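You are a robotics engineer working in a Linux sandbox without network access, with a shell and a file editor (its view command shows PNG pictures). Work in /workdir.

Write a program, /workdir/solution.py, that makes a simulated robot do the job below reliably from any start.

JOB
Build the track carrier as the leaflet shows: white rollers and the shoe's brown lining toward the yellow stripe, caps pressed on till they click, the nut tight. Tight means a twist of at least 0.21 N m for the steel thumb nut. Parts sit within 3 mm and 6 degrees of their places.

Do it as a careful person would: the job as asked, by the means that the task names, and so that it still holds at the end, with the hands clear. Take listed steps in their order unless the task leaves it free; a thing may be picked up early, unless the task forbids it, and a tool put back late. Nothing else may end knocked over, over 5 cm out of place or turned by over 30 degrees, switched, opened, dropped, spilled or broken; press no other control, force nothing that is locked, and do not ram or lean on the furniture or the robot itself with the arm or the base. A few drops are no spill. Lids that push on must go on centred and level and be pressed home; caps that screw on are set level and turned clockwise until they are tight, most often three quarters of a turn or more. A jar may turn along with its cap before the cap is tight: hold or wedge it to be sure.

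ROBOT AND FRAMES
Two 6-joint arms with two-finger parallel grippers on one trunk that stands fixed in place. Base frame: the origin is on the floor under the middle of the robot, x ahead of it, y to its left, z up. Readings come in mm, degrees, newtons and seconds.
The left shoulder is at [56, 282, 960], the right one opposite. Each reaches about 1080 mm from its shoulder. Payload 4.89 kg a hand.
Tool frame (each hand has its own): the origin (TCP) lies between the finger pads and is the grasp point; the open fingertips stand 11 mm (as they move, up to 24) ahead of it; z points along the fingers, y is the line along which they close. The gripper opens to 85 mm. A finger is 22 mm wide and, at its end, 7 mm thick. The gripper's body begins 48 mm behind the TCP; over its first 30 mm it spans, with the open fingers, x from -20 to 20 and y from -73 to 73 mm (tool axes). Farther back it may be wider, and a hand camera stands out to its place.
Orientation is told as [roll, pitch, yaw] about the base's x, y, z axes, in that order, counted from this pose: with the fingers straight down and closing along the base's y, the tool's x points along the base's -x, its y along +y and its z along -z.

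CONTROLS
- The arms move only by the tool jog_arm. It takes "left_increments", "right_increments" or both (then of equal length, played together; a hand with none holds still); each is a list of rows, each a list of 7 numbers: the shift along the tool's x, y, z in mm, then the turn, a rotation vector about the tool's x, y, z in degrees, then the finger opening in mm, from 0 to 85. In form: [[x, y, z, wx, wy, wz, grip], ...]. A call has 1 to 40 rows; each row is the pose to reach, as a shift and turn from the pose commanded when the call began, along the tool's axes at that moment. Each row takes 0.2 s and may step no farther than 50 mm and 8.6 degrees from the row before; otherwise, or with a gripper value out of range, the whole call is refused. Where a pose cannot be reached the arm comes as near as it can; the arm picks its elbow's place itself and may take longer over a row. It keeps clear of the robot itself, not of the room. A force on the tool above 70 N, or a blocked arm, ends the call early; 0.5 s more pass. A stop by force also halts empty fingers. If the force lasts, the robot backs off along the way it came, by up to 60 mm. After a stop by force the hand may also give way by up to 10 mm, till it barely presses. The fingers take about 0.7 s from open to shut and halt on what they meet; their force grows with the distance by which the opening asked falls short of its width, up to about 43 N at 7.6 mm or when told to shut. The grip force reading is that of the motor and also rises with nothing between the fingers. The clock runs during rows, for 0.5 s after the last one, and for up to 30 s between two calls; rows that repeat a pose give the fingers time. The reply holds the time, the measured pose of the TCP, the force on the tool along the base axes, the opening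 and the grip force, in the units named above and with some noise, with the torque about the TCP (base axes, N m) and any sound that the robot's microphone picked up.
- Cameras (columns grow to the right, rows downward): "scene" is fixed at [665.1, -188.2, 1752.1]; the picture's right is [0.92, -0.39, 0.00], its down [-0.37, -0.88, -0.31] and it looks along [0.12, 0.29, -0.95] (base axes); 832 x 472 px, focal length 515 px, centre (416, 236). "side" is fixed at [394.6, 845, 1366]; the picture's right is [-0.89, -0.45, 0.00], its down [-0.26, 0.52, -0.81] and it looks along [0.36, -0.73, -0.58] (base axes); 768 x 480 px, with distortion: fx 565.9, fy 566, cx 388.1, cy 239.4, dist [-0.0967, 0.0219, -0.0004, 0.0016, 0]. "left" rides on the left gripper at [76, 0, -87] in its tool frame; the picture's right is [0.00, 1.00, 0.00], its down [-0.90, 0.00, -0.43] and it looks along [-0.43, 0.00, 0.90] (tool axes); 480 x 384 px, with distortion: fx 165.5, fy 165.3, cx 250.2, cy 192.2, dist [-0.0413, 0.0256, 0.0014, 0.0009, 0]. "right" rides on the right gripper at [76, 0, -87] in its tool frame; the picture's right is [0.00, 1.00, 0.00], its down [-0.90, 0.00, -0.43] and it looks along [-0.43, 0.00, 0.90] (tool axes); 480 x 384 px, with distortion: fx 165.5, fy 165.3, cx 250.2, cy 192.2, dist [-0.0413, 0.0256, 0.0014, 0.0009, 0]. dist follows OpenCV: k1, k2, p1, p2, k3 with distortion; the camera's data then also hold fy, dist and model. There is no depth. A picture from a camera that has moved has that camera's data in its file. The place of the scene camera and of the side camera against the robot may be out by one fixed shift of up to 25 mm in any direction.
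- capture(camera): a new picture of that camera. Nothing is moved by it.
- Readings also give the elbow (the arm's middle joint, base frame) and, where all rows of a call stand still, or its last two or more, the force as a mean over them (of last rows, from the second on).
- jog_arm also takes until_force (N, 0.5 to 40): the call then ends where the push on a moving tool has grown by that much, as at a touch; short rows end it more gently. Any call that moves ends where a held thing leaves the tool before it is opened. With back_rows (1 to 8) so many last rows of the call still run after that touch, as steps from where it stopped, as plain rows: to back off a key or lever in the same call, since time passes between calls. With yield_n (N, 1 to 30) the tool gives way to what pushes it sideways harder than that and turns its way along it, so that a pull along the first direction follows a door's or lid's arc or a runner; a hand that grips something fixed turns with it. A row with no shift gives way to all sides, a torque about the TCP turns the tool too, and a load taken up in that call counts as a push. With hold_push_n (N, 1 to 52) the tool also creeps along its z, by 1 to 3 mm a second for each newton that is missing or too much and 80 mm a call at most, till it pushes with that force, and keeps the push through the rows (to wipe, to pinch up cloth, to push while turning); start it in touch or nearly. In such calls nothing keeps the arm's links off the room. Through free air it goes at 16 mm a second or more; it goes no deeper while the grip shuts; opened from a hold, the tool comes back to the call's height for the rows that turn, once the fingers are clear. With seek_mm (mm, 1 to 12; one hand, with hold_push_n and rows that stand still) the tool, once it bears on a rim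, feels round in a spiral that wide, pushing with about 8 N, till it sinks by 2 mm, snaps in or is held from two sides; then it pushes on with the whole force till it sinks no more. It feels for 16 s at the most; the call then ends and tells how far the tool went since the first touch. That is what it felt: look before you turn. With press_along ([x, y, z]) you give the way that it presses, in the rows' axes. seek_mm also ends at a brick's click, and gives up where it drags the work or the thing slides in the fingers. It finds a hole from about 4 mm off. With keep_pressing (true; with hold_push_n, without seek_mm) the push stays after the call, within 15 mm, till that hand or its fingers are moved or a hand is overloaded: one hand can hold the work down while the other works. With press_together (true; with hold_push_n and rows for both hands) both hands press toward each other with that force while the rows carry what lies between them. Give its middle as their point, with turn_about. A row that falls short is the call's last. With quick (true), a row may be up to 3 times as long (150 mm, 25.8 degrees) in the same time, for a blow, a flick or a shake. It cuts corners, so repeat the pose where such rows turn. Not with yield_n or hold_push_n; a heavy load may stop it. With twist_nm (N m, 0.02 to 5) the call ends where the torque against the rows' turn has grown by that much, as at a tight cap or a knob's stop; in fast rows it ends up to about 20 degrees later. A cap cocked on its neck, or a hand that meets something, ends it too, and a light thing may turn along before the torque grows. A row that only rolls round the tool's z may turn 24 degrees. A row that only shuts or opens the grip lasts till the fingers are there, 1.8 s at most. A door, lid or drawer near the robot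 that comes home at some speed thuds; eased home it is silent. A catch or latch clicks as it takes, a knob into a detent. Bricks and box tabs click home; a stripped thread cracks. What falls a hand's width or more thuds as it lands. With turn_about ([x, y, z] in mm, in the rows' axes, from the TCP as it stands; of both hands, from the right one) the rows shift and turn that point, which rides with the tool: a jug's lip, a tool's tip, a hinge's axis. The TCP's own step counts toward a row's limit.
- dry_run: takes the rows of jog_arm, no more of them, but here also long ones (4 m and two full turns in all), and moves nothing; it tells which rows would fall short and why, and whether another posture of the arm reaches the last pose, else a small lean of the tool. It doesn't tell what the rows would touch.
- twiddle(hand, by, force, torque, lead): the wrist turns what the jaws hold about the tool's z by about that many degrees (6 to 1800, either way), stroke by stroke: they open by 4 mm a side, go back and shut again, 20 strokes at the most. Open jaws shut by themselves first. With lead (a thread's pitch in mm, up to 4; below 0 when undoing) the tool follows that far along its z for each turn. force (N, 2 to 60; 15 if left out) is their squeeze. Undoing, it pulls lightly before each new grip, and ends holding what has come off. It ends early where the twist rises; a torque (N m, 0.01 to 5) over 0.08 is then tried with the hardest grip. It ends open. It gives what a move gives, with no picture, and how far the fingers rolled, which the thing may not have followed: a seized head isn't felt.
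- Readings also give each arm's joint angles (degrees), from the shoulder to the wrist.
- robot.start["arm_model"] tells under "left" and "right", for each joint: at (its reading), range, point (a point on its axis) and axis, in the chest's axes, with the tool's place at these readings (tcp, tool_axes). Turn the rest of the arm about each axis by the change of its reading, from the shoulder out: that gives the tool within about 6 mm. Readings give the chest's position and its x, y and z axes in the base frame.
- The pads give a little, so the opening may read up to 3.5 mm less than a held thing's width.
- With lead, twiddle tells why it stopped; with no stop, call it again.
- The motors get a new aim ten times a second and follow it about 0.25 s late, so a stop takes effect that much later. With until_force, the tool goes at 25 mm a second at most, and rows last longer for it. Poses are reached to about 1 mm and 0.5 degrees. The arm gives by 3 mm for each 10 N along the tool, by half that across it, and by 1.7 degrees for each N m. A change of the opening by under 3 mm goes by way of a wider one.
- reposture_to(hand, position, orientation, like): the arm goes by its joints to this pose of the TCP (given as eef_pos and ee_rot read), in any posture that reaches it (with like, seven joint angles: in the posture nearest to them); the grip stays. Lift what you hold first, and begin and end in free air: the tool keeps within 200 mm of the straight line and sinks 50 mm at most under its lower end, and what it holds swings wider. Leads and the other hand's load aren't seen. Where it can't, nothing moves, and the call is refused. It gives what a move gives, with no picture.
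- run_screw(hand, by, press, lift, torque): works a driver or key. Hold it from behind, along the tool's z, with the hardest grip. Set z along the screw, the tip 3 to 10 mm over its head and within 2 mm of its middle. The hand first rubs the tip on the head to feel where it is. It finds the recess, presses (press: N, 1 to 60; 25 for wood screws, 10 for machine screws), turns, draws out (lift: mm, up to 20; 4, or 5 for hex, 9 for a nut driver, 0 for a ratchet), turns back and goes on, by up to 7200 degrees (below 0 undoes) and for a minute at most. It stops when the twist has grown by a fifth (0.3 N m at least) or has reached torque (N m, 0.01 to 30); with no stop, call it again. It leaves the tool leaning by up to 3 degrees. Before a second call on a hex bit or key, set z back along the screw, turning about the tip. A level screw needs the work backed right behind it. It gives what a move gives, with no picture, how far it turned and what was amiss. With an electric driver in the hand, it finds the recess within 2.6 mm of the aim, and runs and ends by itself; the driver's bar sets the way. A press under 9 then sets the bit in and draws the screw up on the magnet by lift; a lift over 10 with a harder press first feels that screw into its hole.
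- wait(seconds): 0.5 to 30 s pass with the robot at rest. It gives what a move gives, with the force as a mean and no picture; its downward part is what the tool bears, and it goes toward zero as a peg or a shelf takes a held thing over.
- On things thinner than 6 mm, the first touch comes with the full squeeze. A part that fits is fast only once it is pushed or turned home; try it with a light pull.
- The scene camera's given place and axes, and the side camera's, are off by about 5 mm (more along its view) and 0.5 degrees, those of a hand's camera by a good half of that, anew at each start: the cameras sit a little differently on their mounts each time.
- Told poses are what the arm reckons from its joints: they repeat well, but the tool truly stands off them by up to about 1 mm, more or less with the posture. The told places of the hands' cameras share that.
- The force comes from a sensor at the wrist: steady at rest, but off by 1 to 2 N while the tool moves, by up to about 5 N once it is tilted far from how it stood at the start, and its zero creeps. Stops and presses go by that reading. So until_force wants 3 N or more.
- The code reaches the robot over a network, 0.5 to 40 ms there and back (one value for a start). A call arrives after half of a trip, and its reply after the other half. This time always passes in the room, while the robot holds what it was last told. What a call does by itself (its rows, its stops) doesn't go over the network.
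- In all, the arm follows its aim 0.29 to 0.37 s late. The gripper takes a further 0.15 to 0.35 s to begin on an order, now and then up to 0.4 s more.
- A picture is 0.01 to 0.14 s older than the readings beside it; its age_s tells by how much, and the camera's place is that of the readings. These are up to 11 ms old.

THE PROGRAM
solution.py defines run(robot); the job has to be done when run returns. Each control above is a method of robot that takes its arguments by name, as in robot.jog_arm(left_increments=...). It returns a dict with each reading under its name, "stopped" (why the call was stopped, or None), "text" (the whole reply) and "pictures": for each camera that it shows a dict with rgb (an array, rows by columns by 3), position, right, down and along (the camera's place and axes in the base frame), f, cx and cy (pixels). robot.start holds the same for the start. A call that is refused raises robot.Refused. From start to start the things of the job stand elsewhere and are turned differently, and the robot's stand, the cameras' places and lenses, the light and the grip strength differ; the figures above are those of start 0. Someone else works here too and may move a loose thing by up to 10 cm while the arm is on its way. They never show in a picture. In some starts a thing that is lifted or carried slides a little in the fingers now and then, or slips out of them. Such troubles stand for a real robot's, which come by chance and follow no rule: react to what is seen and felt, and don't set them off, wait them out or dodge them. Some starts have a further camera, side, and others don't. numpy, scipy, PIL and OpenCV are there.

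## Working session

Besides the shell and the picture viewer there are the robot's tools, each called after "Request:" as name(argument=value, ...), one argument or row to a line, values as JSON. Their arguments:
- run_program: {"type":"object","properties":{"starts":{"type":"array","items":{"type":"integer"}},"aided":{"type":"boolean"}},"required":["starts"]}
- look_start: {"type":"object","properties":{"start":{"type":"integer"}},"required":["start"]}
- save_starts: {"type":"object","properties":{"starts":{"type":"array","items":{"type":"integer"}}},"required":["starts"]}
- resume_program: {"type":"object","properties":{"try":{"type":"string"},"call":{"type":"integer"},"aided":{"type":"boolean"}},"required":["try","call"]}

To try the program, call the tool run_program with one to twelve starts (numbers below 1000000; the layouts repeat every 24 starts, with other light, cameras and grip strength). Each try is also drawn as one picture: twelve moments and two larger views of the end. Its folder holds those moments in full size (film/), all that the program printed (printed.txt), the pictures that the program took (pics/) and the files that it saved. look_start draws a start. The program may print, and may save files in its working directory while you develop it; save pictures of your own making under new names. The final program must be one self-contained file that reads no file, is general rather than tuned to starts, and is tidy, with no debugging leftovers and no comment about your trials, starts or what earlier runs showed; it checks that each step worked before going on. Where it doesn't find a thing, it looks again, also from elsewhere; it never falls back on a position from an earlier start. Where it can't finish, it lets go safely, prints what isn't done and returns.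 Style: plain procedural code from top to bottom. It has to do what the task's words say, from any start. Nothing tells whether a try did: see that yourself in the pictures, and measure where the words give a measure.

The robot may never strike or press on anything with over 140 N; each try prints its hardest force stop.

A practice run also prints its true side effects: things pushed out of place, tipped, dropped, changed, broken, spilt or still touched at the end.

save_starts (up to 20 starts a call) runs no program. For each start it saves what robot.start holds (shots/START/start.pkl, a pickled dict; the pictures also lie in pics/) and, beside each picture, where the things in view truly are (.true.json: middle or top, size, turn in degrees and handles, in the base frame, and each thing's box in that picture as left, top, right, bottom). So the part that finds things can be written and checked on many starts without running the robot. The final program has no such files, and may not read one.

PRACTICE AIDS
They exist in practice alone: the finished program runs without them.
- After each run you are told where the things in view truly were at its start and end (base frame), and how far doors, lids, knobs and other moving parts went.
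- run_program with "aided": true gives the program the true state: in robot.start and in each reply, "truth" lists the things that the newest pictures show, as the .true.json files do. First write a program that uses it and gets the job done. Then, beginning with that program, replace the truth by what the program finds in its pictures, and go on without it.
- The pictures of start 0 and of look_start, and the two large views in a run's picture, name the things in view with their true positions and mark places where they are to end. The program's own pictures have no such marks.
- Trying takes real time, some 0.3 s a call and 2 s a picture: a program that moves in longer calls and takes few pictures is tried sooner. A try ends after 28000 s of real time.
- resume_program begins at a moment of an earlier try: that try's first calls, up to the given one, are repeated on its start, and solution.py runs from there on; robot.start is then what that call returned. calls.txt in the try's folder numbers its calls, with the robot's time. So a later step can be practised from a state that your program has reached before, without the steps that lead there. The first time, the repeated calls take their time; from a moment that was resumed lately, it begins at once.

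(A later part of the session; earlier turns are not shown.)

View /workdir/v/a.png

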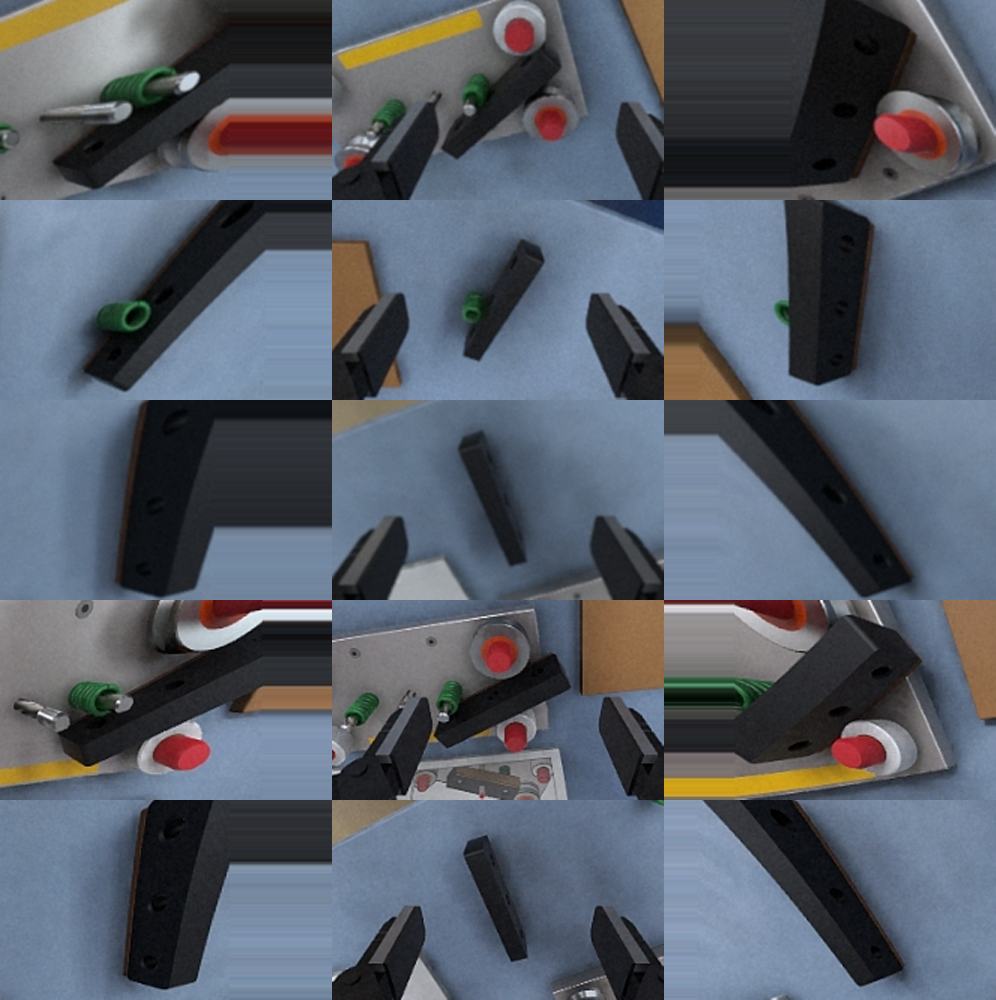

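```bash
cd /workdir/dev; ls; wc -l p*.py; cat build.sh; cat p1_motion.py
```

```text
ba.pkl
bak
base0.py
build.sh
collect.py
dbg.py
ed.py
fit0.py
g1.py
g2.py
g3.py
g4.py
g5.py
geo.py
groups.pkl
lay.py
lib.py
mont.py
mounts.pkl
n1.py
n2.py
n3.py
n4.py
n5.py
n6.out
n6.py
nuts.pkl
p1_motion.py
p2_vision.py
p3_models.py
p4_finding.py
p5_planning.py
p6_handling.py
q.out
q.py
q2.py
s1.py
s2.py
seen.pkl
sm.py
t1.py
t10.py
t11.py
t2.py
t3.py
t4.py
t5.py
t6.py
t7.py
t8.py
t9.py
x1.py
x2.py
x3.py
x4.py
x5.py
x6.py
x7.py
x8.py
xlib.py
  176 p1_motion.py
  212 p2_vision.py
  265 p3_models.py
  343 p4_finding.py
  210 p5_planning.py
  315 p6_handling.py
 1521 total
#!/bin/bash
cd /workdir/dev; cat p[0-9]_*.py "$@" > ../solution.py; python3 -m py_compile ../solution.py && echo built $(wc -l < ../solution.py)
"""Builds the track carrier: rollers, caps, springs, shoe and thumb nut, in the leaflet's order.

Lengths are in mm and angles in degrees, in the base frame unless said otherwise.
A hand's pose is [x, y, z, yaw, lean, roll]; a lean above zero lowers the camera's side.
"""
import itertools

import cv2
import numpy as np
from scipy import ndimage
from scipy.optimize import least_squares
from scipy.spatial.transform import Rotation

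UP = np.array([0.0, 0.0, 1.0])
FINGERS_DOWN = np.diag([-1.0, 1.0, -1.0])
SHOULDER = {"left": np.array([60.0, 420.0, 960.0]), "right": np.array([60.0, -420.0, 960.0])}
WRIST_OFFSET = {"left": 134.0, "right": -134.0}
PARKED = {"left": (640.0, 450.0, 990.0, 0.0, 0.0, 0.0), "right": (620.0, -520.0, 990.0, 0.0, 0.0, 0.0)}
CAMERA_AXES = Rotation.from_euler("zy", [90.0, -25.55], degrees=True).as_matrix()
CAMERA_PLACE = np.array([76.0, 0.0, -86.5])
BENCH = 740.0
TRAVEL = 850.0
OPEN = 85.0

state = {}


# ---------------------------------------------------------------- geometry

def unit(v):
    return v / np.maximum(np.linalg.norm(v, axis=-1, keepdims=True), 1e-9)


def turn(axis, degrees):
    return Rotation.from_rotvec(np.asarray(axis, float) * degrees, degrees=True).as_matrix()


def wrap(degrees):
    return (degrees + 180.0) % 360.0 - 180.0


def bearing(v):
    return float(np.degrees(np.arctan2(v[1], v[0])))


def level(yaw):
    return np.array([np.cos(np.radians(yaw)), np.sin(np.radians(yaw)), 0.0])


def tool_axes(yaw, lean=0.0, roll=0.0):
    return Rotation.from_euler("xyz", [roll, -lean, yaw], degrees=True).as_matrix() @ FINGERS_DOWN


def fingertip(opening):
    """How far the fingertips stand ahead of the TCP."""
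    return float(np.interp(opening, [0, 17, 28, 40, 50, 60, 72, 85], [24.2, 24.4, 23.9, 22.8, 21.3, 19.2, 15.9, 11.0]))


def heading(hand, point):
    """The way the arm points when its wrist is over this point."""
    d = np.asarray(point[:2], float) - SHOULDER[hand][:2]
    return bearing(d) + float(np.degrees(np.arcsin(WRIST_OFFSET[hand] / max(np.linalg.norm(d), 200.0))))


def reachable(hand, pose, stretch=805.0):
    """Whether the arm takes this pose clear of its joints' ends, with its wrist well above the bench."""
    axes = tool_axes(*pose[3:])
    wrist = np.asarray(pose[:3]) - 242.0 * axes[:, 2]
    way = heading(hand, wrist)
    across = level(way + 90.0)
    link = unit(np.cross(axes[:, 2], across))
    forearm_end = wrist - 100.0 * link
    span = forearm_end - SHOULDER[hand]
    span -= across * (span @ across)
    last_joint = np.degrees(np.arctan2(np.cross(-axes[:, 0], link) @ axes[:, 2], -axes[:, 0] @ link))
    return bool(np.linalg.norm(span) < stretch and abs(axes[:, 2] @ across) < 0.87 and abs(last_joint) < 160.0
                and abs(pose[3] - way) < 170.0 and min(wrist[2], forearm_end[2]) > BENCH + 125.0)


def shifted(pose, by):
    return np.asarray(pose, float) + [*by, 0.0, 0.0, 0.0]


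def at_height(pose, z):
    return shifted(pose, (z - pose[2]) * UP)


def pulled_in(hand, pose):
    """The pose, moved toward the shoulder as far as reaching it takes."""
    inward = -level(bearing(pose[:3] - SHOULDER[hand]))
    poses = (shifted(pose, distance * inward) for distance in range(0, 300, 6))
    return next((nearer for nearer in poses if reachable(hand, nearer)), pose)


# ---------------------------------------------------------------- motion

def act(name, **arguments):
    reply = getattr(state["robot"], name)(**arguments)
    if "left_eef_pos" in reply:
        state["reply"] = reply
    state["clicks"] += any(line.startswith("heard") and ("snap" in line or "click" in line) for line in reply["text"].splitlines())
    return reply


def reading(hand, name):
    return np.array(state["reply"][hand + "_" + name], float)


def measured(hand):
    roll, pitch, yaw = reading(hand, "ee_rot")
    known = state[hand].get("pose", np.zeros(6))[3]
    return np.array([*reading(hand, "eef_pos"), known + wrap(yaw - known), -pitch, roll])


def rows_to(hand, poses, grip):
    start = state[hand]["pose"]
    axes = tool_axes(*start[3:])
    return [[float(v) for v in (*(axes.T @ (pose[:3] - start[:3])),
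                                *Rotation.from_matrix(axes.T @ tool_axes(*pose[3:])).as_rotvec(degrees=True), grip)]
            for pose in poses]


def move(hand, *goals, grip=None, step=40.0, hold=0, **options):
    """Moves through the goals in straight lines. Returns why it was stopped, or None."""
    arm = state[hand]
    if grip is not None:
        arm["grip"] = float(grip)
    poses, last = [], arm["pose"]
    for goal in goals or [last]:
        goal = np.array(goal, float)
        count = int(max(1, np.ceil(np.linalg.norm((goal - last)[:3]) / step), np.ceil(np.abs(goal - last)[3:].sum() / 8.3)))
        poses += [last + (goal - last) * (i + 1) / count for i in range(count)]
        last = goal
    poses += [last] * hold
    while poses:
        count = sum(1 for _ in itertools.takewhile(lambda p: np.abs(p - arm["pose"])[3:].sum() < 170.0, poses[:40]))
        batch, poses = poses[:count], poses[count:]
        reply = act("jog_arm", **{hand + "_increments": rows_to(hand, batch, arm["grip"])}, **options)
        arm["pose"] = batch[-1]
        trouble = reply["stopped"] or ("out of reach" if "out of reach" in reply["text"] else None)
        if trouble or options.get("hold_push_n"):
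            arm["pose"] = measured(hand)
            return trouble
    return None


def glide(hand, *goals, grip=None):
    """A move through free air. Where the hand then stands shows how far the arm's aim has drifted, as after a press."""
    stopped = move(hand, *goals, grip=grip)
    drift = measured(hand) - state[hand]["pose"]
    state[hand]["pose"] = state[hand]["pose"] + drift * (1.0 if np.linalg.norm(drift[:3]) > 2.0 else 0.35)
    return stopped


def travel(hand, goal, grip=None):
    """Rises, goes over everything on the bench, and comes down to the goal. Returns why it was stopped, or None."""
    start, goal = state[hand]["pose"], np.array(goal, float)
    first, last = (at_height(pose, max(pose[2], TRAVEL)) for pose in (start, goal))
    count = int(max(1, np.ceil(np.linalg.norm((last - first)[:3]) / 38), np.ceil(np.abs(last - first)[3:].sum() / 8.2)))
    way = [pulled_in(hand, first + (last - first) * share) for share in np.linspace(0.0, 1.0, count + 1)]
    return glide(hand, *way, goal, grip=grip)


def rise(hand):
    pose = state[hand]["pose"]
    return glide(hand, pulled_in(hand, at_height(pose, max(pose[2], TRAVEL))))


def park(hand):
    if np.abs(state[hand]["pose"] - PARKED[hand]).max() > 5.0:
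        rise(hand)
        travel(hand, PARKED[hand], grip=OPEN)


def make_room_for(hand):
    park("right" if hand == "left" else "left")
```

```bash
cd /workdir/dev; cat p2_vision.py
```

```text
# ---------------------------------------------------------------- pictures

BENCH_COLOUR = np.array([115.0, 135.0, 160.0])
# Each channel mixes red, green and blue; beside it stands the step that a clear edge makes in it.
CHANNELS = {"light": ((0.33, 0.34, 0.33), 30.0), "blue": ((0.0, 0.0, 1.0), 35.0), "warm": ((1.0, 0.0, -1.0), 14.0),
            "red": ((1.0, -1.5, 0.5), 45.0), "green": ((-0.7, 1.0, -0.3), 22.0), "yellow": ((0.5, 0.5, -1.0), 45.0)}


def picture_from(hand):
    """A picture of a hand's camera, with the tool's pose at that moment."""
    picture = act("capture", camera=hand)["pictures"][hand]
    told = Rotation.from_matrix(np.array([picture["right"], picture["down"], picture["along"]]).T).as_matrix()
    axes = told @ CAMERA_AXES.T
    view = {"hand": hand, "rgb": picture["rgb"].astype(np.float32), "axes": axes,
            "tcp": np.asarray(picture["position"], float) - axes @ CAMERA_PLACE,
            "pose": measured(hand), "opening": float(reading(hand, "opening")),
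            "focal": np.array([picture["f"], picture.get("fy", picture["f"])]),
            "centre": np.array([picture["cx"], picture["cy"]]), "dist": np.array(picture.get("dist", np.zeros(5)), float)}
    balance(view)
    return view


def balance(view):
    """Scales the colours so that the bench, the bluest of the large surfaces, looks the same in every picture."""
    rows, columns = np.mgrid[4:view["rgb"].shape[0]:6, 4:view["rgb"].shape[1]:6]
    spots = on_plane(view, np.stack([columns.ravel(), rows.ravel()], -1), BENCH)
    colours = view["rgb"][rows.ravel(), columns.ravel()]
    colours = colours[(spots[:, 0] > 570) & (spots[:, 0] < 1100) & (np.abs(spots[:, 1]) < 600) & in_sight(view, spots)]
    if len(colours) > 100:
        colours = colours[colours.sum(1) > 0.5 * np.percentile(colours.sum(1), 75)]
        blueness = (colours[:, 2] - colours[:, 0]) / colours.sum(1)
        bench = colours[np.abs(blueness - np.percentile(blueness, 80)) < 0.03]
        view["rgb"] = (view["rgb"] * BENCH_COLOUR / np.median(bench, axis=0)).astype(np.float32)


def camera(view, mount=None):
    """The camera's place and axes, put right by the measured error of its mount."""
    mount = state[view["hand"]]["mount"] if mount is None else mount
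    axes = view["axes"] @ CAMERA_AXES @ turn(mount[3:], 1.0)
    return view["tcp"] + view["axes"] @ (CAMERA_PLACE + mount[:3]), axes


def project(view, points, mount=None):
    place, axes = camera(view, mount)
    q = (points - place) @ axes
    depth = np.maximum(q[..., 2], 1.0)
    x, y = np.clip(q[..., 0] / depth, -3, 3), np.clip(q[..., 1] / depth, -3, 3)
    k1, k2, p1, p2, k3 = view["dist"]
    r = x * x + y * y
    gain = 1.0 + r * (k1 + r * (k2 + r * k3))
    bent = [x * gain + 2 * p1 * x * y + p2 * (r + 2 * x * x), y * gain + p1 * (r + 2 * y * y) + 2 * p2 * x * y]
    return np.stack(bent, -1) * view["focal"] + view["centre"]


def on_plane(view, pixels, z):
    """Where the pixels' rays meet the level plane at height z."""
    place, axes = camera(view)
    flat = ((np.asarray(pixels, float) - view["centre"]) / view["focal"]).reshape(-1, 1, 2)
    flat = cv2.undistortPoints(flat, np.eye(3), view["dist"]).reshape(-1, 2)
    rays = np.column_stack([flat, np.ones(len(flat))]) @ axes.T
    return place + rays * ((z - place[2]) / np.minimum(rays[:, 2], -1e-3))[:, None]


def in_sight(view, points):
    """Which points lie in the picture and are not hidden by the hand, or by the balls that the view lists."""
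    pixels = project(view, points)
    size = np.array(view["rgb"].shape[1::-1])
    seen = np.all((pixels > 4) & (pixels < size - 5), axis=-1)
    eye = CAMERA_PLACE + state[view["hand"]]["mount"][:3]
    rays = (points - view["tcp"]) @ view["axes"] - eye
    tip = fingertip(view["opening"])
    for x in (12.0, -12.0):
        share = (x - eye[0]) / np.minimum(rays[..., 0], -1e-6)
        side = np.abs(eye[1] + share * rays[..., 1]) - view["opening"] / 2
        back = tip - (eye[2] + share * rays[..., 2])
        finger = (back > -2.0) & (side > -1.5) & (side < 16.0 + np.maximum(0.3 * back, 1.6 * (back - 18.0)))
        seen &= ~((share < 1.0) & (finger | (back > tip + 22.0)))
    for middle, radius in view.get("hidden", []):
        seen &= np.linalg.norm(np.cross(unit(rays), (middle - view["tcp"]) @ view["axes"] - eye), axis=-1) > radius
    return seen


def sample(image, pixels):
    flat = pixels.reshape(-1, pixels.shape[-2], 2).astype(np.float32)
    values = cv2.remap(image, flat, None, cv2.INTER_LINEAR, borderMode=cv2.BORDER_REPLICATE)
    return values.reshape(pixels.shape[:-1] + image.shape[2:])


def channel(view, name):
    """A colour channel, scaled so that a clear edge is a step of one. A leading minus turns it over."""
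    if name not in view:
        if name == "any":
            view[name] = np.dstack([channel(view, "light"), channel(view, "warm")])
        elif name[0] == "-":
            view[name] = -channel(view, name[1:])
        else:
            mix, step = CHANNELS[name]
            view[name] = cv2.GaussianBlur(view["rgb"] @ np.array(mix, np.float32) / step, (0, 0), 0.55)[..., None]
    return view[name]


def step_across(view, name, pixels, normals, width):
    """How far the channel falls from just inside these pixels to just outside; for "any", how far it changes."""
    image = channel(view, name)
    fall = sample(image, pixels - width * normals) - sample(image, pixels + width * normals)
    return np.linalg.norm(fall, axis=-1) if name == "any" else fall[..., 0]


# ---------------------------------------------------------------- fitting outlines to edges
# An outline is (channel, points, tangents) in a thing's own frame. Seen from the camera it runs
# anticlockwise round the side on which the channel is higher.

def polyline(name, corners, spacing, margin=2.0):
    points, tangents = [], []
    for a, b in zip(np.array(corners[:-1], float), np.array(corners[1:], float)):
        length = np.linalg.norm(b - a)
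        steps = np.linspace(margin, length - margin, max(2, int(length / spacing)))
        points.append(a + steps[:, None] * unit(b - a))
        tangents.append(np.tile(unit(b - a), (len(steps), 1)))
    return name, np.vstack(points), np.vstack(tangents)


def circle(name, radius, z, count, facing=1.0, x=0.0):
    angles = np.linspace(0, 2 * np.pi, count, endpoint=False)
    cos, sin = np.cos(angles), np.sin(angles)
    return (name, np.column_stack([x + radius * cos, radius * sin, np.full(count, z)]),
            facing * np.column_stack([-sin, cos, np.zeros(count)]))


def silhouette(name, corners, eye, spacing):
    """The outline of the convex body with these corners, as seen from the eye."""
    sight = unit(corners.mean(0) - eye)
    right = unit(np.cross(sight, [0.31, 0.57, 0.76]))
    rays = corners - eye
    flat = np.column_stack([rays @ right, rays @ np.cross(right, sight)]) / (rays @ sight)[:, None]
    loop = corners[cv2.convexHull((flat * 1000).astype(np.float32), clockwise=False, returnPoints=False)[:, 0]]
    sides = np.roll(loop, -1, axis=0) - loop
    ends = np.cumsum(np.linalg.norm(np.cross(sides, sight), axis=1) + 1e-6)
    marks = (np.arange(int(ends[-1] / spacing)) + 0.5) * ends[-1] / int(ends[-1] / spacing)
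    side = np.searchsorted(ends, marks)
    share = 1.0 - (ends[side] - marks) / np.diff(ends, prepend=0.0)[side]
    return name, loop[side] + share[:, None] * sides[side], unit(sides[side])


def image_outline(view, points, tangents, mount=None):
    """The pixels of points on an outline, and its outward normals: a pixel long, or more where it shows large."""
    pixels = project(view, points, mount)
    along = project(view, points + 0.3 * tangents, mount) - pixels
    along = unit(along) * max(1.0, np.median(np.linalg.norm(along, axis=-1)) / 0.4)
    return pixels, np.stack([-along[..., 1], along[..., 0]], -1)


def nearest_edges(view, name, pixels, normals, reach):
    """The best edge along each normal: where it lies, and how clear it is, from 0 to 1."""
    offsets = np.arange(-reach - 0.25, reach + 0.3, 0.25)
    line = pixels[:, None] + offsets[:, None] * normals[:, None]
    beside = np.stack([normals[:, 1], -normals[:, 0]], -1)[:, None] * 0.7
    steps = sum(step_across(view, name, line + k * beside, normals[:, None], 0.8) for k in (-1, 0, 1)) / 3
    steps = ndimage.gaussian_filter1d(steps, 1.5, axis=1, mode="nearest")
    before, peak, after = steps[:, :-2], steps[:, 1:-1], steps[:, 2:]
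    merit = np.where((peak >= before) & (peak >= after), np.sqrt(np.maximum(peak, 0)), 0.0)
    merit *= 1.0 - 0.35 * (offsets[1:-1] / reach) ** 2
    best = (np.arange(len(pixels)), merit.argmax(1))
    bend = np.minimum(before[best] - 2 * peak[best] + after[best], -1e-6)
    offset = offsets[1:-1][best[1]] + 0.25 * np.clip(0.5 * (before[best] - after[best]) / bend, -1, 1)
    return pixels + offset[:, None] * normals, np.tanh(np.maximum(peak[best], 0) * 1.3) * (merit[best] > 0)


def fit_outlines(sights, start, spread, reaches, mount_of=lambda values: None):
    """Fits values so that outlines fall on edges; returns the values and how well they then do, from 0 to 1.

    Each sight is (view, outlines for an eye in the thing's frame, the thing's place and axes for the values).
    The spread says how far each value is expected to be from its start; zero fixes it.
    """
    start, spread = np.array(start, float), np.array(spread, float)
    values, free, match = start.copy(), spread > 0, 0.0
    for reach in reaches:
        found = []
        for view, outlines, frame in sights:
            place, axes = frame(values)
            parts = []
            for name, points, tangents in outlines((camera(view, mount_of(values))[0] - place) @ axes):
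                seen = np.ones(len(points), bool) if outlines is view.get("own") else in_sight(view, points @ axes.T + place)
                if seen.any():
                    pixels, normals = image_outline(view, points[seen] @ axes.T + place, tangents[seen] @ axes.T, mount_of(values))
                    parts.append((points[seen], normals, *nearest_edges(view, name, pixels, normals, reach)))
            if parts:
                found.append((view, frame, *map(np.concatenate, zip(*parts))))
        if sum(len(entry[2]) for entry in found) < 12:
            return values, 0.0
        clear = np.concatenate([entry[-1] for entry in found])

        def misses(trial):
            rows = []
            for view, frame, points, normals, edges, _ in found:
                place, axes = frame(trial)
                gaps = project(view, points @ axes.T + place, mount_of(trial)) - edges
                rows.append(np.sum(gaps * normals, axis=1) / np.sum(normals ** 2, axis=1))
            return np.concatenate(rows)

        def strain(change):
            trial = start.copy()
            trial[free] += change
            softness = 0.2 + 0.1 * reach
            weighted = misses(trial) * clear ** 2
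            return np.r_[np.sign(weighted) * softness * np.sqrt(np.log1p((weighted / softness) ** 2)), 0.5 * change / spread[free]]

        values[free] = start[free] + least_squares(strain, (values - start)[free], x_scale="jac", max_nfev=15).x
        match = float(np.mean(clear * np.exp(-(misses(values) / 0.8) ** 2)))
    return values, match
```

```bash
cd /workdir/dev; cat p3_models.py
```

```text
# ---------------------------------------------------------------- the deck
# Its frame lies in the middle of the plate's top, with x along the plate and the stripe toward -y.

PLATE_TOP = BENCH + 14.2
PLATE = (107.5, 55.0)
STRIPE = -46.1
FAR_AXLES = [(-80.0, 34.0), (80.0, 34.0)]
STRIPE_AXLES = [(-80.0, -34.0), (80.0, -34.0)]
GUIDE_PINS = [(-35.0, 0.0), (35.0, 0.0)]
STUD = (0.0, 0.0)
PIN_HEIGHT = {**dict.fromkeys(FAR_AXLES + STRIPE_AXLES, 27.0), **dict.fromkeys(GUIDE_PINS, 36.0), STUD: 51.0}


def deck_frame(deck):
    return np.array(deck[:3]), turn(UP, deck[3])


def on_deck(spot, height=0.0):
    place, axes = deck_frame(state["deck"])
    return place + axes @ [spot[0], spot[1], height]


def rectangle(left, right, near, far, z):
    return np.array([(left, near, z), (right, near, z), (right, far, z), (left, far, z), (left, near, z)], float)


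def deck_outlines(eye):
    """The stripe, and those edges of the plate that show against what lies beyond."""
    outlines = [polyline("yellow", rectangle(-54.9, 54.9, STRIPE - 5.9, STRIPE + 5.9, 0.0), 1.6)]
    corners = rectangle(-107.2, 107.2, -54.9, 55.2, -0.7)
    edges = [(corners[0], corners[0] + [48, 0, 0]), (corners[1] - [48, 0, 0], corners[1]), *zip(corners[1:], corners[2:])]
    return outlines + [polyline("warm", [a, b], 3.5, 4.0) for a, b in edges if (eye - a) @ np.cross(unit(b - a), UP) < -4.0]


def outline_scores(view, outlines, place, axes, places):
    """For each of some places near the given one, the summed clearness of the outlines there; and their count."""
    total, count = np.zeros(len(places)), 0
    shifts = (project(view, places) - project(view, place))[:, None]
    for name, points, tangents in outlines((camera(view)[0] - place) @ axes):
        points, tangents = points @ axes.T + place, tangents @ axes.T
        seen = in_sight(view, points)
        if seen.any():
            pixels, normals = image_outline(view, points[seen], tangents[seen])
            total += np.tanh(np.maximum(step_across(view, name, pixels + shifts, normals, 1.3), -0.3)).sum(1)
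            count += int(seen.sum())
    return total, count


def stripes(view):
    """The middles and the directions of the yellow patches that may be the deck's stripe."""
    rgb = view["rgb"]
    yellow = (np.minimum(rgb[..., 0], rgb[..., 1]) - rgb[..., 2]) / (rgb.sum(2) + 1.0) > 0.19
    labels, count = ndimage.label(yellow)
    for label in 1 + np.flatnonzero(ndimage.sum(yellow, labels, range(1, count + 1)) > 60):
        spots = on_plane(view, np.argwhere(labels == label)[:, ::-1], PLATE_TOP)
        middle = spots.mean(0)
        along, across = np.linalg.svd(spots - middle, full_matrices=False)[2][:2]
        if 50 < np.ptp(spots @ along) < 130 and np.ptp(spots @ across) < 22 and 540 < middle[0] < 1080:
            yield from ((middle, bearing(along)), (middle, bearing(-along)))


def fit_deck(view, deck, slide):
    """Fits the deck's pose [x, y, z, yaw], starting from the best place within a slide along its length."""
    place, axes = deck_frame(deck)
    places = place + np.arange(-slide, slide + 1.0, 1.5)[:, None] * axes[:, 0]
    place = places[outline_scores(view, deck_outlines, place, axes, places)[0].argmax()]
    return fit_outlines([(view, deck_outlines, deck_frame)], [*place, deck[3]], [5, 5, 0, 3], (5, 3, 1.5))


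def spot_deck(views):
    """The deck's pose that puts most of its outline on edges in one of the views, and how well it fits."""
    found = [(0.0, None, 0.0)]
    for view in views:
        for middle, yaw in stripes(view):
            deck, match = fit_deck(view, [*(middle - STRIPE * level(yaw + 90.0)), yaw], 30.0)
            found.append((outline_scores(view, deck_outlines, *deck_frame(deck), deck[None, :3])[0][0], deck, match))
    return max(found, key=lambda entry: entry[0])[1:]


# ---------------------------------------------------------------- the hands' cameras

def finger_sight(view, ahead=lambda values: 0.0):
    """The far edges of the two pads, whose place in the tool's frame is known."""
    tip, y = fingertip(view["opening"]) - 1.2, view["opening"] / 2 + 0.08
    pads = [[(10, y, tip), (-11, y, tip), (-11, y, tip - 34)], [(-11, -y, tip - 34), (-11, -y, tip), (10, -y, tip)]]
    view["own"] = lambda eye: [polyline("-light", pad, 1.3) for pad in pads]
    return view, view["own"], lambda values: (view["tcp"] + ahead(values) * view["axes"][:, 2], view["axes"])


def mount_from_fingers(hand, views):
    """Measures how the camera sits on its mount from the pads, seen at different openings."""
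    sights = [finger_sight(view) for view in views]
    fits = [fit_outlines(sights, [x, y, 0, 0, 0, 0], [8, 8, 8, 0, 0, 0], (6, 3, 1.5), lambda values: values)
            for x in (-6, 0, 6) for y in (-4, 0, 4)]
    state[hand]["mount"], match = max(fits, key=lambda fit: fit[1])
    return match


def mount_from_deck(hand, views):
    """Refines the mount together with the deck's pose from views all round it. Returns how well they agree."""
    sights = [(view, deck_outlines, lambda values: deck_frame(values[6:10])) for view in views]
    sights += [finger_sight(view, lambda values: values[10]) for view in views]
    values, match = fit_outlines(sights, [*state[hand]["mount"], *state["deck"], 0.0],
                                 [3, 3, 3, 0.5, 0.5, 0.5, 5, 5, 0, 2, 2], (4, 2, 1.5), lambda values: values[:6])
    if match > 0.5:
        state[hand]["mount"], state["deck"] = values[:6], values[6:10]
    return match


# ---------------------------------------------------------------- the parts
# A part's frame lies in the middle of its bore, with z toward its top. The shoe's x runs along it, with the
# lining toward -y. Rims (radius, z) span the body; rings (channel, radius, z) show on the top and the bottom.
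# The rim that lies in the part's own shade looks smaller than it is.

GROOVED_RINGS = [("any", 19.7, 8.0), ("red", 12.0, 8.0), ("-red", 7.0, 8.0)]
WHITE_RINGS = [("any", 15.7, 8.0), ("-blue", 8.9, 8.0), ("-light", 4.5, 8.0)]
PARTS = {
    "grooved roller": {"width": 40.0, "height": 16.0, "colour": "any", "rims": [(20.0, -8.0), (20.0, 8.0)],
                       "top": GROOVED_RINGS, "bottom": GROOVED_RINGS},
    "white roller": {"width": 32.0, "height": 16.0, "colour": "any", "rims": [(16.0, -8.0), (16.0, 8.0)],
                     "top": WHITE_RINGS, "bottom": WHITE_RINGS},
    "cap": {"width": 16.6, "height": 14.0, "colour": "red", "rims": [(8.3, -7.0), (8.15, 3.7), (7.1, 7.0)],
            "top": [], "bottom": [], "shade": 0.5},
    "spring": {"width": 15.6, "height": 24.0, "colour": "green", "rims": [(7.2, -12.0), (7.6, 0.0), (7.2, 12.0)],
               "top": [("-light", 4.8, 12.0)], "bottom": [("-light", 4.8, 12.0)], "shade": 1.4},
    "shoe": {"width": 32.0, "height": 14.0},
    "nut": {"width": 28.0, "height": 14.0, "colour": "any", "rims": [(7.0, -7.0), (14.0, -3.0), (14.0, 7.0)],
            "top": [("any", 13.8, 7.0), ("-light", 4.0, 7.0)],
            "bottom": [("any", 13.8, 3.0), ("any", 7.0, 7.0), ("-light", 4.0, 7.0)]},
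}
LEAST_MATCH = {"grooved roller": 0.33, "white roller": 0.33, "cap": 0.3, "spring": 0.18, "shoe": 0.38, "nut": 0.36}
ONE_WAY_UP = ("cap", "nut")
# Tilts, and what is added to a round part's match for how likely it is to rest so.
LIKELY_TILTS = ([0, 0.1, 11, 13, 70, 89.9, 90, 90.1, 140, 145, 167, 169, 179.9, 180],
                [0.06, -1, -1, 0, 0, -0.1, 0.03, -1, -1, 0, 0, -1, -1, 0.05])
LINING = 4.0


def block(low, high):
    return np.array(list(itertools.product(*zip(low, high))), float)


def shoe_outlines(eye):
    """The black body's outline without the side that bears the lining, closer at the ends; and what shows of the lining."""
    name, points, tangents = silhouette("-light", block((-52, -14, -7), (52, 14, 7)), eye, 1.2)
    kept = (points[:, 1] > -13.0) & ((np.abs(tangents[:, 0]) < 0.9) | (np.arange(len(points)) % 3 == 0))
    lining = block((-48, -14 - LINING, -7), (48, -14, 7))
    lining = lining[(lining[:, 2] * eye[2] > 7.0 * 20.0) | ((lining[:, 1] < -14.0) & (eye[1] < -14.0 - LINING))]
    return [(name, points[kept], tangents[kept])] + ([silhouette("warm", lining, eye, 3.8)] if len(lining) else [])


def part_outlines(kind):
    """A function that gives the part's outlines for an eye in its frame."""
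    model = PARTS[kind]

    def round_part(eye):
        facing = np.sign(eye[2])
        steepness = (abs(eye[2]) - model["height"] / 2) / np.linalg.norm(eye)
        rings = model["top" if facing > 0 else "bottom"] if steepness > 0.3 else []
        outlines = [circle(name, radius, facing * z, int(14 + 1.5 * radius), facing) for name, radius, z in rings]
        if model["colour"] != "any" or not rings:
            shade = model.get("shade", 0.0) * (steepness > 0.3)
            rims = np.vstack([circle(None, radius - shade * (z * facing < 0), z, 24)[1] for radius, z in model["rims"]])
            outlines.append(silhouette(model["colour"], rims, eye, 1.5 + model["width"] / 32))
        return outlines

    return shoe_outlines if kind == "shoe" else round_part


def underside(kind, axis):
    """How far below its middle a part with this axis reaches."""
    model = PARTS[kind]
    rims = model.get("rims", [(model["width"] / 2, z * model["height"] / 2) for z in (-1, 1)])
    return max(radius * np.hypot(axis[0], axis[1]) - z * axis[2] for radius, z in rims)


def tilt(axes):
    return float(np.degrees(np.arccos(np.clip(axes[2, 2], -1.0, 1.0))))


def postures(kind, near, supports):
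    """The ways that a part may rest near a point: its place, its axes, and how loose its height and its turn are."""
    if kind == "shoe":
        resting, leaning = [(turn(UP, yaw), [0, 0, 0, 6.0]) for yaw in range(0, 360, 6)], []
    else:
        resting = [(turn([1, 0, 0], angle), [0, 0, 0, 0]) for angle in ((0, 180) if kind in ONE_WAY_UP else (0,))]
        resting += [(turn(UP, yaw) @ turn([1, 0, 0], 90), [0, 0, 0, 10.0]) for yaw in range(0, 360, 20)]
        leaning = [(turn(UP, yaw) @ turn([1, 0, 0], angle), [2.0, 8.0, 8.0, 8.0]) for yaw in range(0, 360, 30)
                   for angle in (20, 42) + (157,) * (kind == "nut")]
    return [(np.array([near[0], near[1], z + underside(kind, axes[:, 2])]), axes, loose)
            for ways, heights_below in ((resting, supports), (leaning, supports[:1])) for axes, loose in ways for z in heights_below]


def askew_shoe_postures(views, near):
    """The ways that a shoe may lie along the space that looks black in all the views."""
    space = np.moveaxis(np.mgrid[-75:76:3, -75:76:3, 0:76:3], 0, -1) + [near[0], near[1], BENCH]
    black = np.all([named_colours(sample(view["rgb"], project(view, space)))["black"] for view in views], axis=0)
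    if black.sum() < 100:
        return []
    labels, _ = ndimage.label(black)
    points = space[labels == np.bincount(labels[black]).argmax()]
    middle = points.mean(0)
    along = np.linalg.svd(points - middle, full_matrices=False)[2][0]
    return [(middle + lift * UP, Rotation.from_euler("xyz", [roll, -np.degrees(np.arcsin(way[2])), bearing(way)], degrees=True).as_matrix(),
             [4.0, 6.0, 6.0, 6.0]) for way in (along, -along) for roll in range(-90, 90, 15) for lift in (-5, 0, 5)]


def fit_part(kind, views, place, axes, spread, reaches=(4, 2, 1.5)):
    """Fits a part's place and turn, starting from the given ones."""
    def frame(values):
        return values[:3], turn(values[3:], 1.0) @ axes

    values, match = fit_outlines([(view, part_outlines(kind), frame) for view in views], [*place, 0, 0, 0], spread, reaches)
    return {"kind": kind, "place": values[:3], "axes": frame(values)[1], "match": match}


def openness(part, views, end):
    """Above zero where this end of a part shows a dark bore, below zero where it shows none, zero where it is not seen."""
    votes = []
    for view in views:
        facing = unit(camera(view)[0] - part["place"]) @ part["axes"][:, 2] * end
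        if facing > 0.3:
            face = np.vstack([circle(None, radius, 6.5 * end, 6 * radius)[1] for radius in (1, 3, 5)])
            light = sample(channel(view, "light"), project(view, part["place"] + face @ part["axes"].T))
            votes.append((facing, 0.78 - light.min() / max(np.percentile(light, 70), 0.1)))
    return max(votes)[1] if votes else 0.0


def lining_redness(part, views, side):
    """How red the strip along one side of the shoe's body is."""
    strip = polyline(None, [(-45.0, 16.0 * side, 6.0), (45.0, 16.0 * side, 6.0)], 3.0)[1] @ part["axes"].T + part["place"]
    colours = np.vstack([sample(view["rgb"], project(view, strip))[in_sight(view, strip)] for view in views])
    return float(np.median(colours[:, 0] / (colours.sum(1) + 20.0))) if len(colours) else 0.0


def best_fit(kind, views, ways):
    """Slides each posture to where most of its outline falls on edges, fits the best few, and returns the likeliest."""
    grid = np.array([(x, y, 0.0) for x, y in itertools.product(np.arange(-21.0, 21.1, 1.5), repeat=2) if np.hypot(x, y) < 21.1])
    guesses = []
    for place, axes, loose in ways:
        totals, counts = zip(*(outline_scores(view, part_outlines(kind), place, axes, place + grid) for view in views))
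        scores = sum(totals) / max(sum(counts), 30)
        guesses.append((scores.max(), place + grid[scores.argmax()], axes, loose))
    guesses.sort(key=lambda guess: -guess[0])
    upright = [guess for guess in guesses[5:] if tilt(guess[2]) < 1.0][:1]
    fits = [fit_part(kind, views, place, axes, [4.0, 4.0, *loose]) for _, place, axes, loose in guesses[:5] + upright]
    if kind == "nut":
        for fit in fits:
            fit["match"] += 0.25 * (max(openness(fit, views, 1), openness(fit, views, -1)) - 0.35)
    part = max(fits, key=lambda fit: fit["match"] + (kind != "shoe") * np.interp(tilt(fit["axes"]), *LIKELY_TILTS))
    if kind == "cap" and openness(part, views, 1) > openness(part, views, -1):
        part["axes"] = part["axes"] @ turn([1, 0, 0], 180)
    if kind == "shoe" and lining_redness(part, views, 1) > lining_redness(part, views, -1):
        part = fit_part(kind, views, part["place"], part["axes"] @ turn(UP, 180), [4.0, 4.0, 0, 0, 0, 3.0])
    return part


def recognise(kind, views, near, supports):
    """The pose in which a part of this kind near the given point best explains the views."""
    part = best_fit(kind, views, postures(kind, near, supports))
    ways = askew_shoe_postures(views, near) if kind == "shoe" and part["match"] < 0.46 else []
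    askew = best_fit(kind, views, ways) if ways else part
    return askew if askew["match"] > part["match"] + 0.14 else part
```

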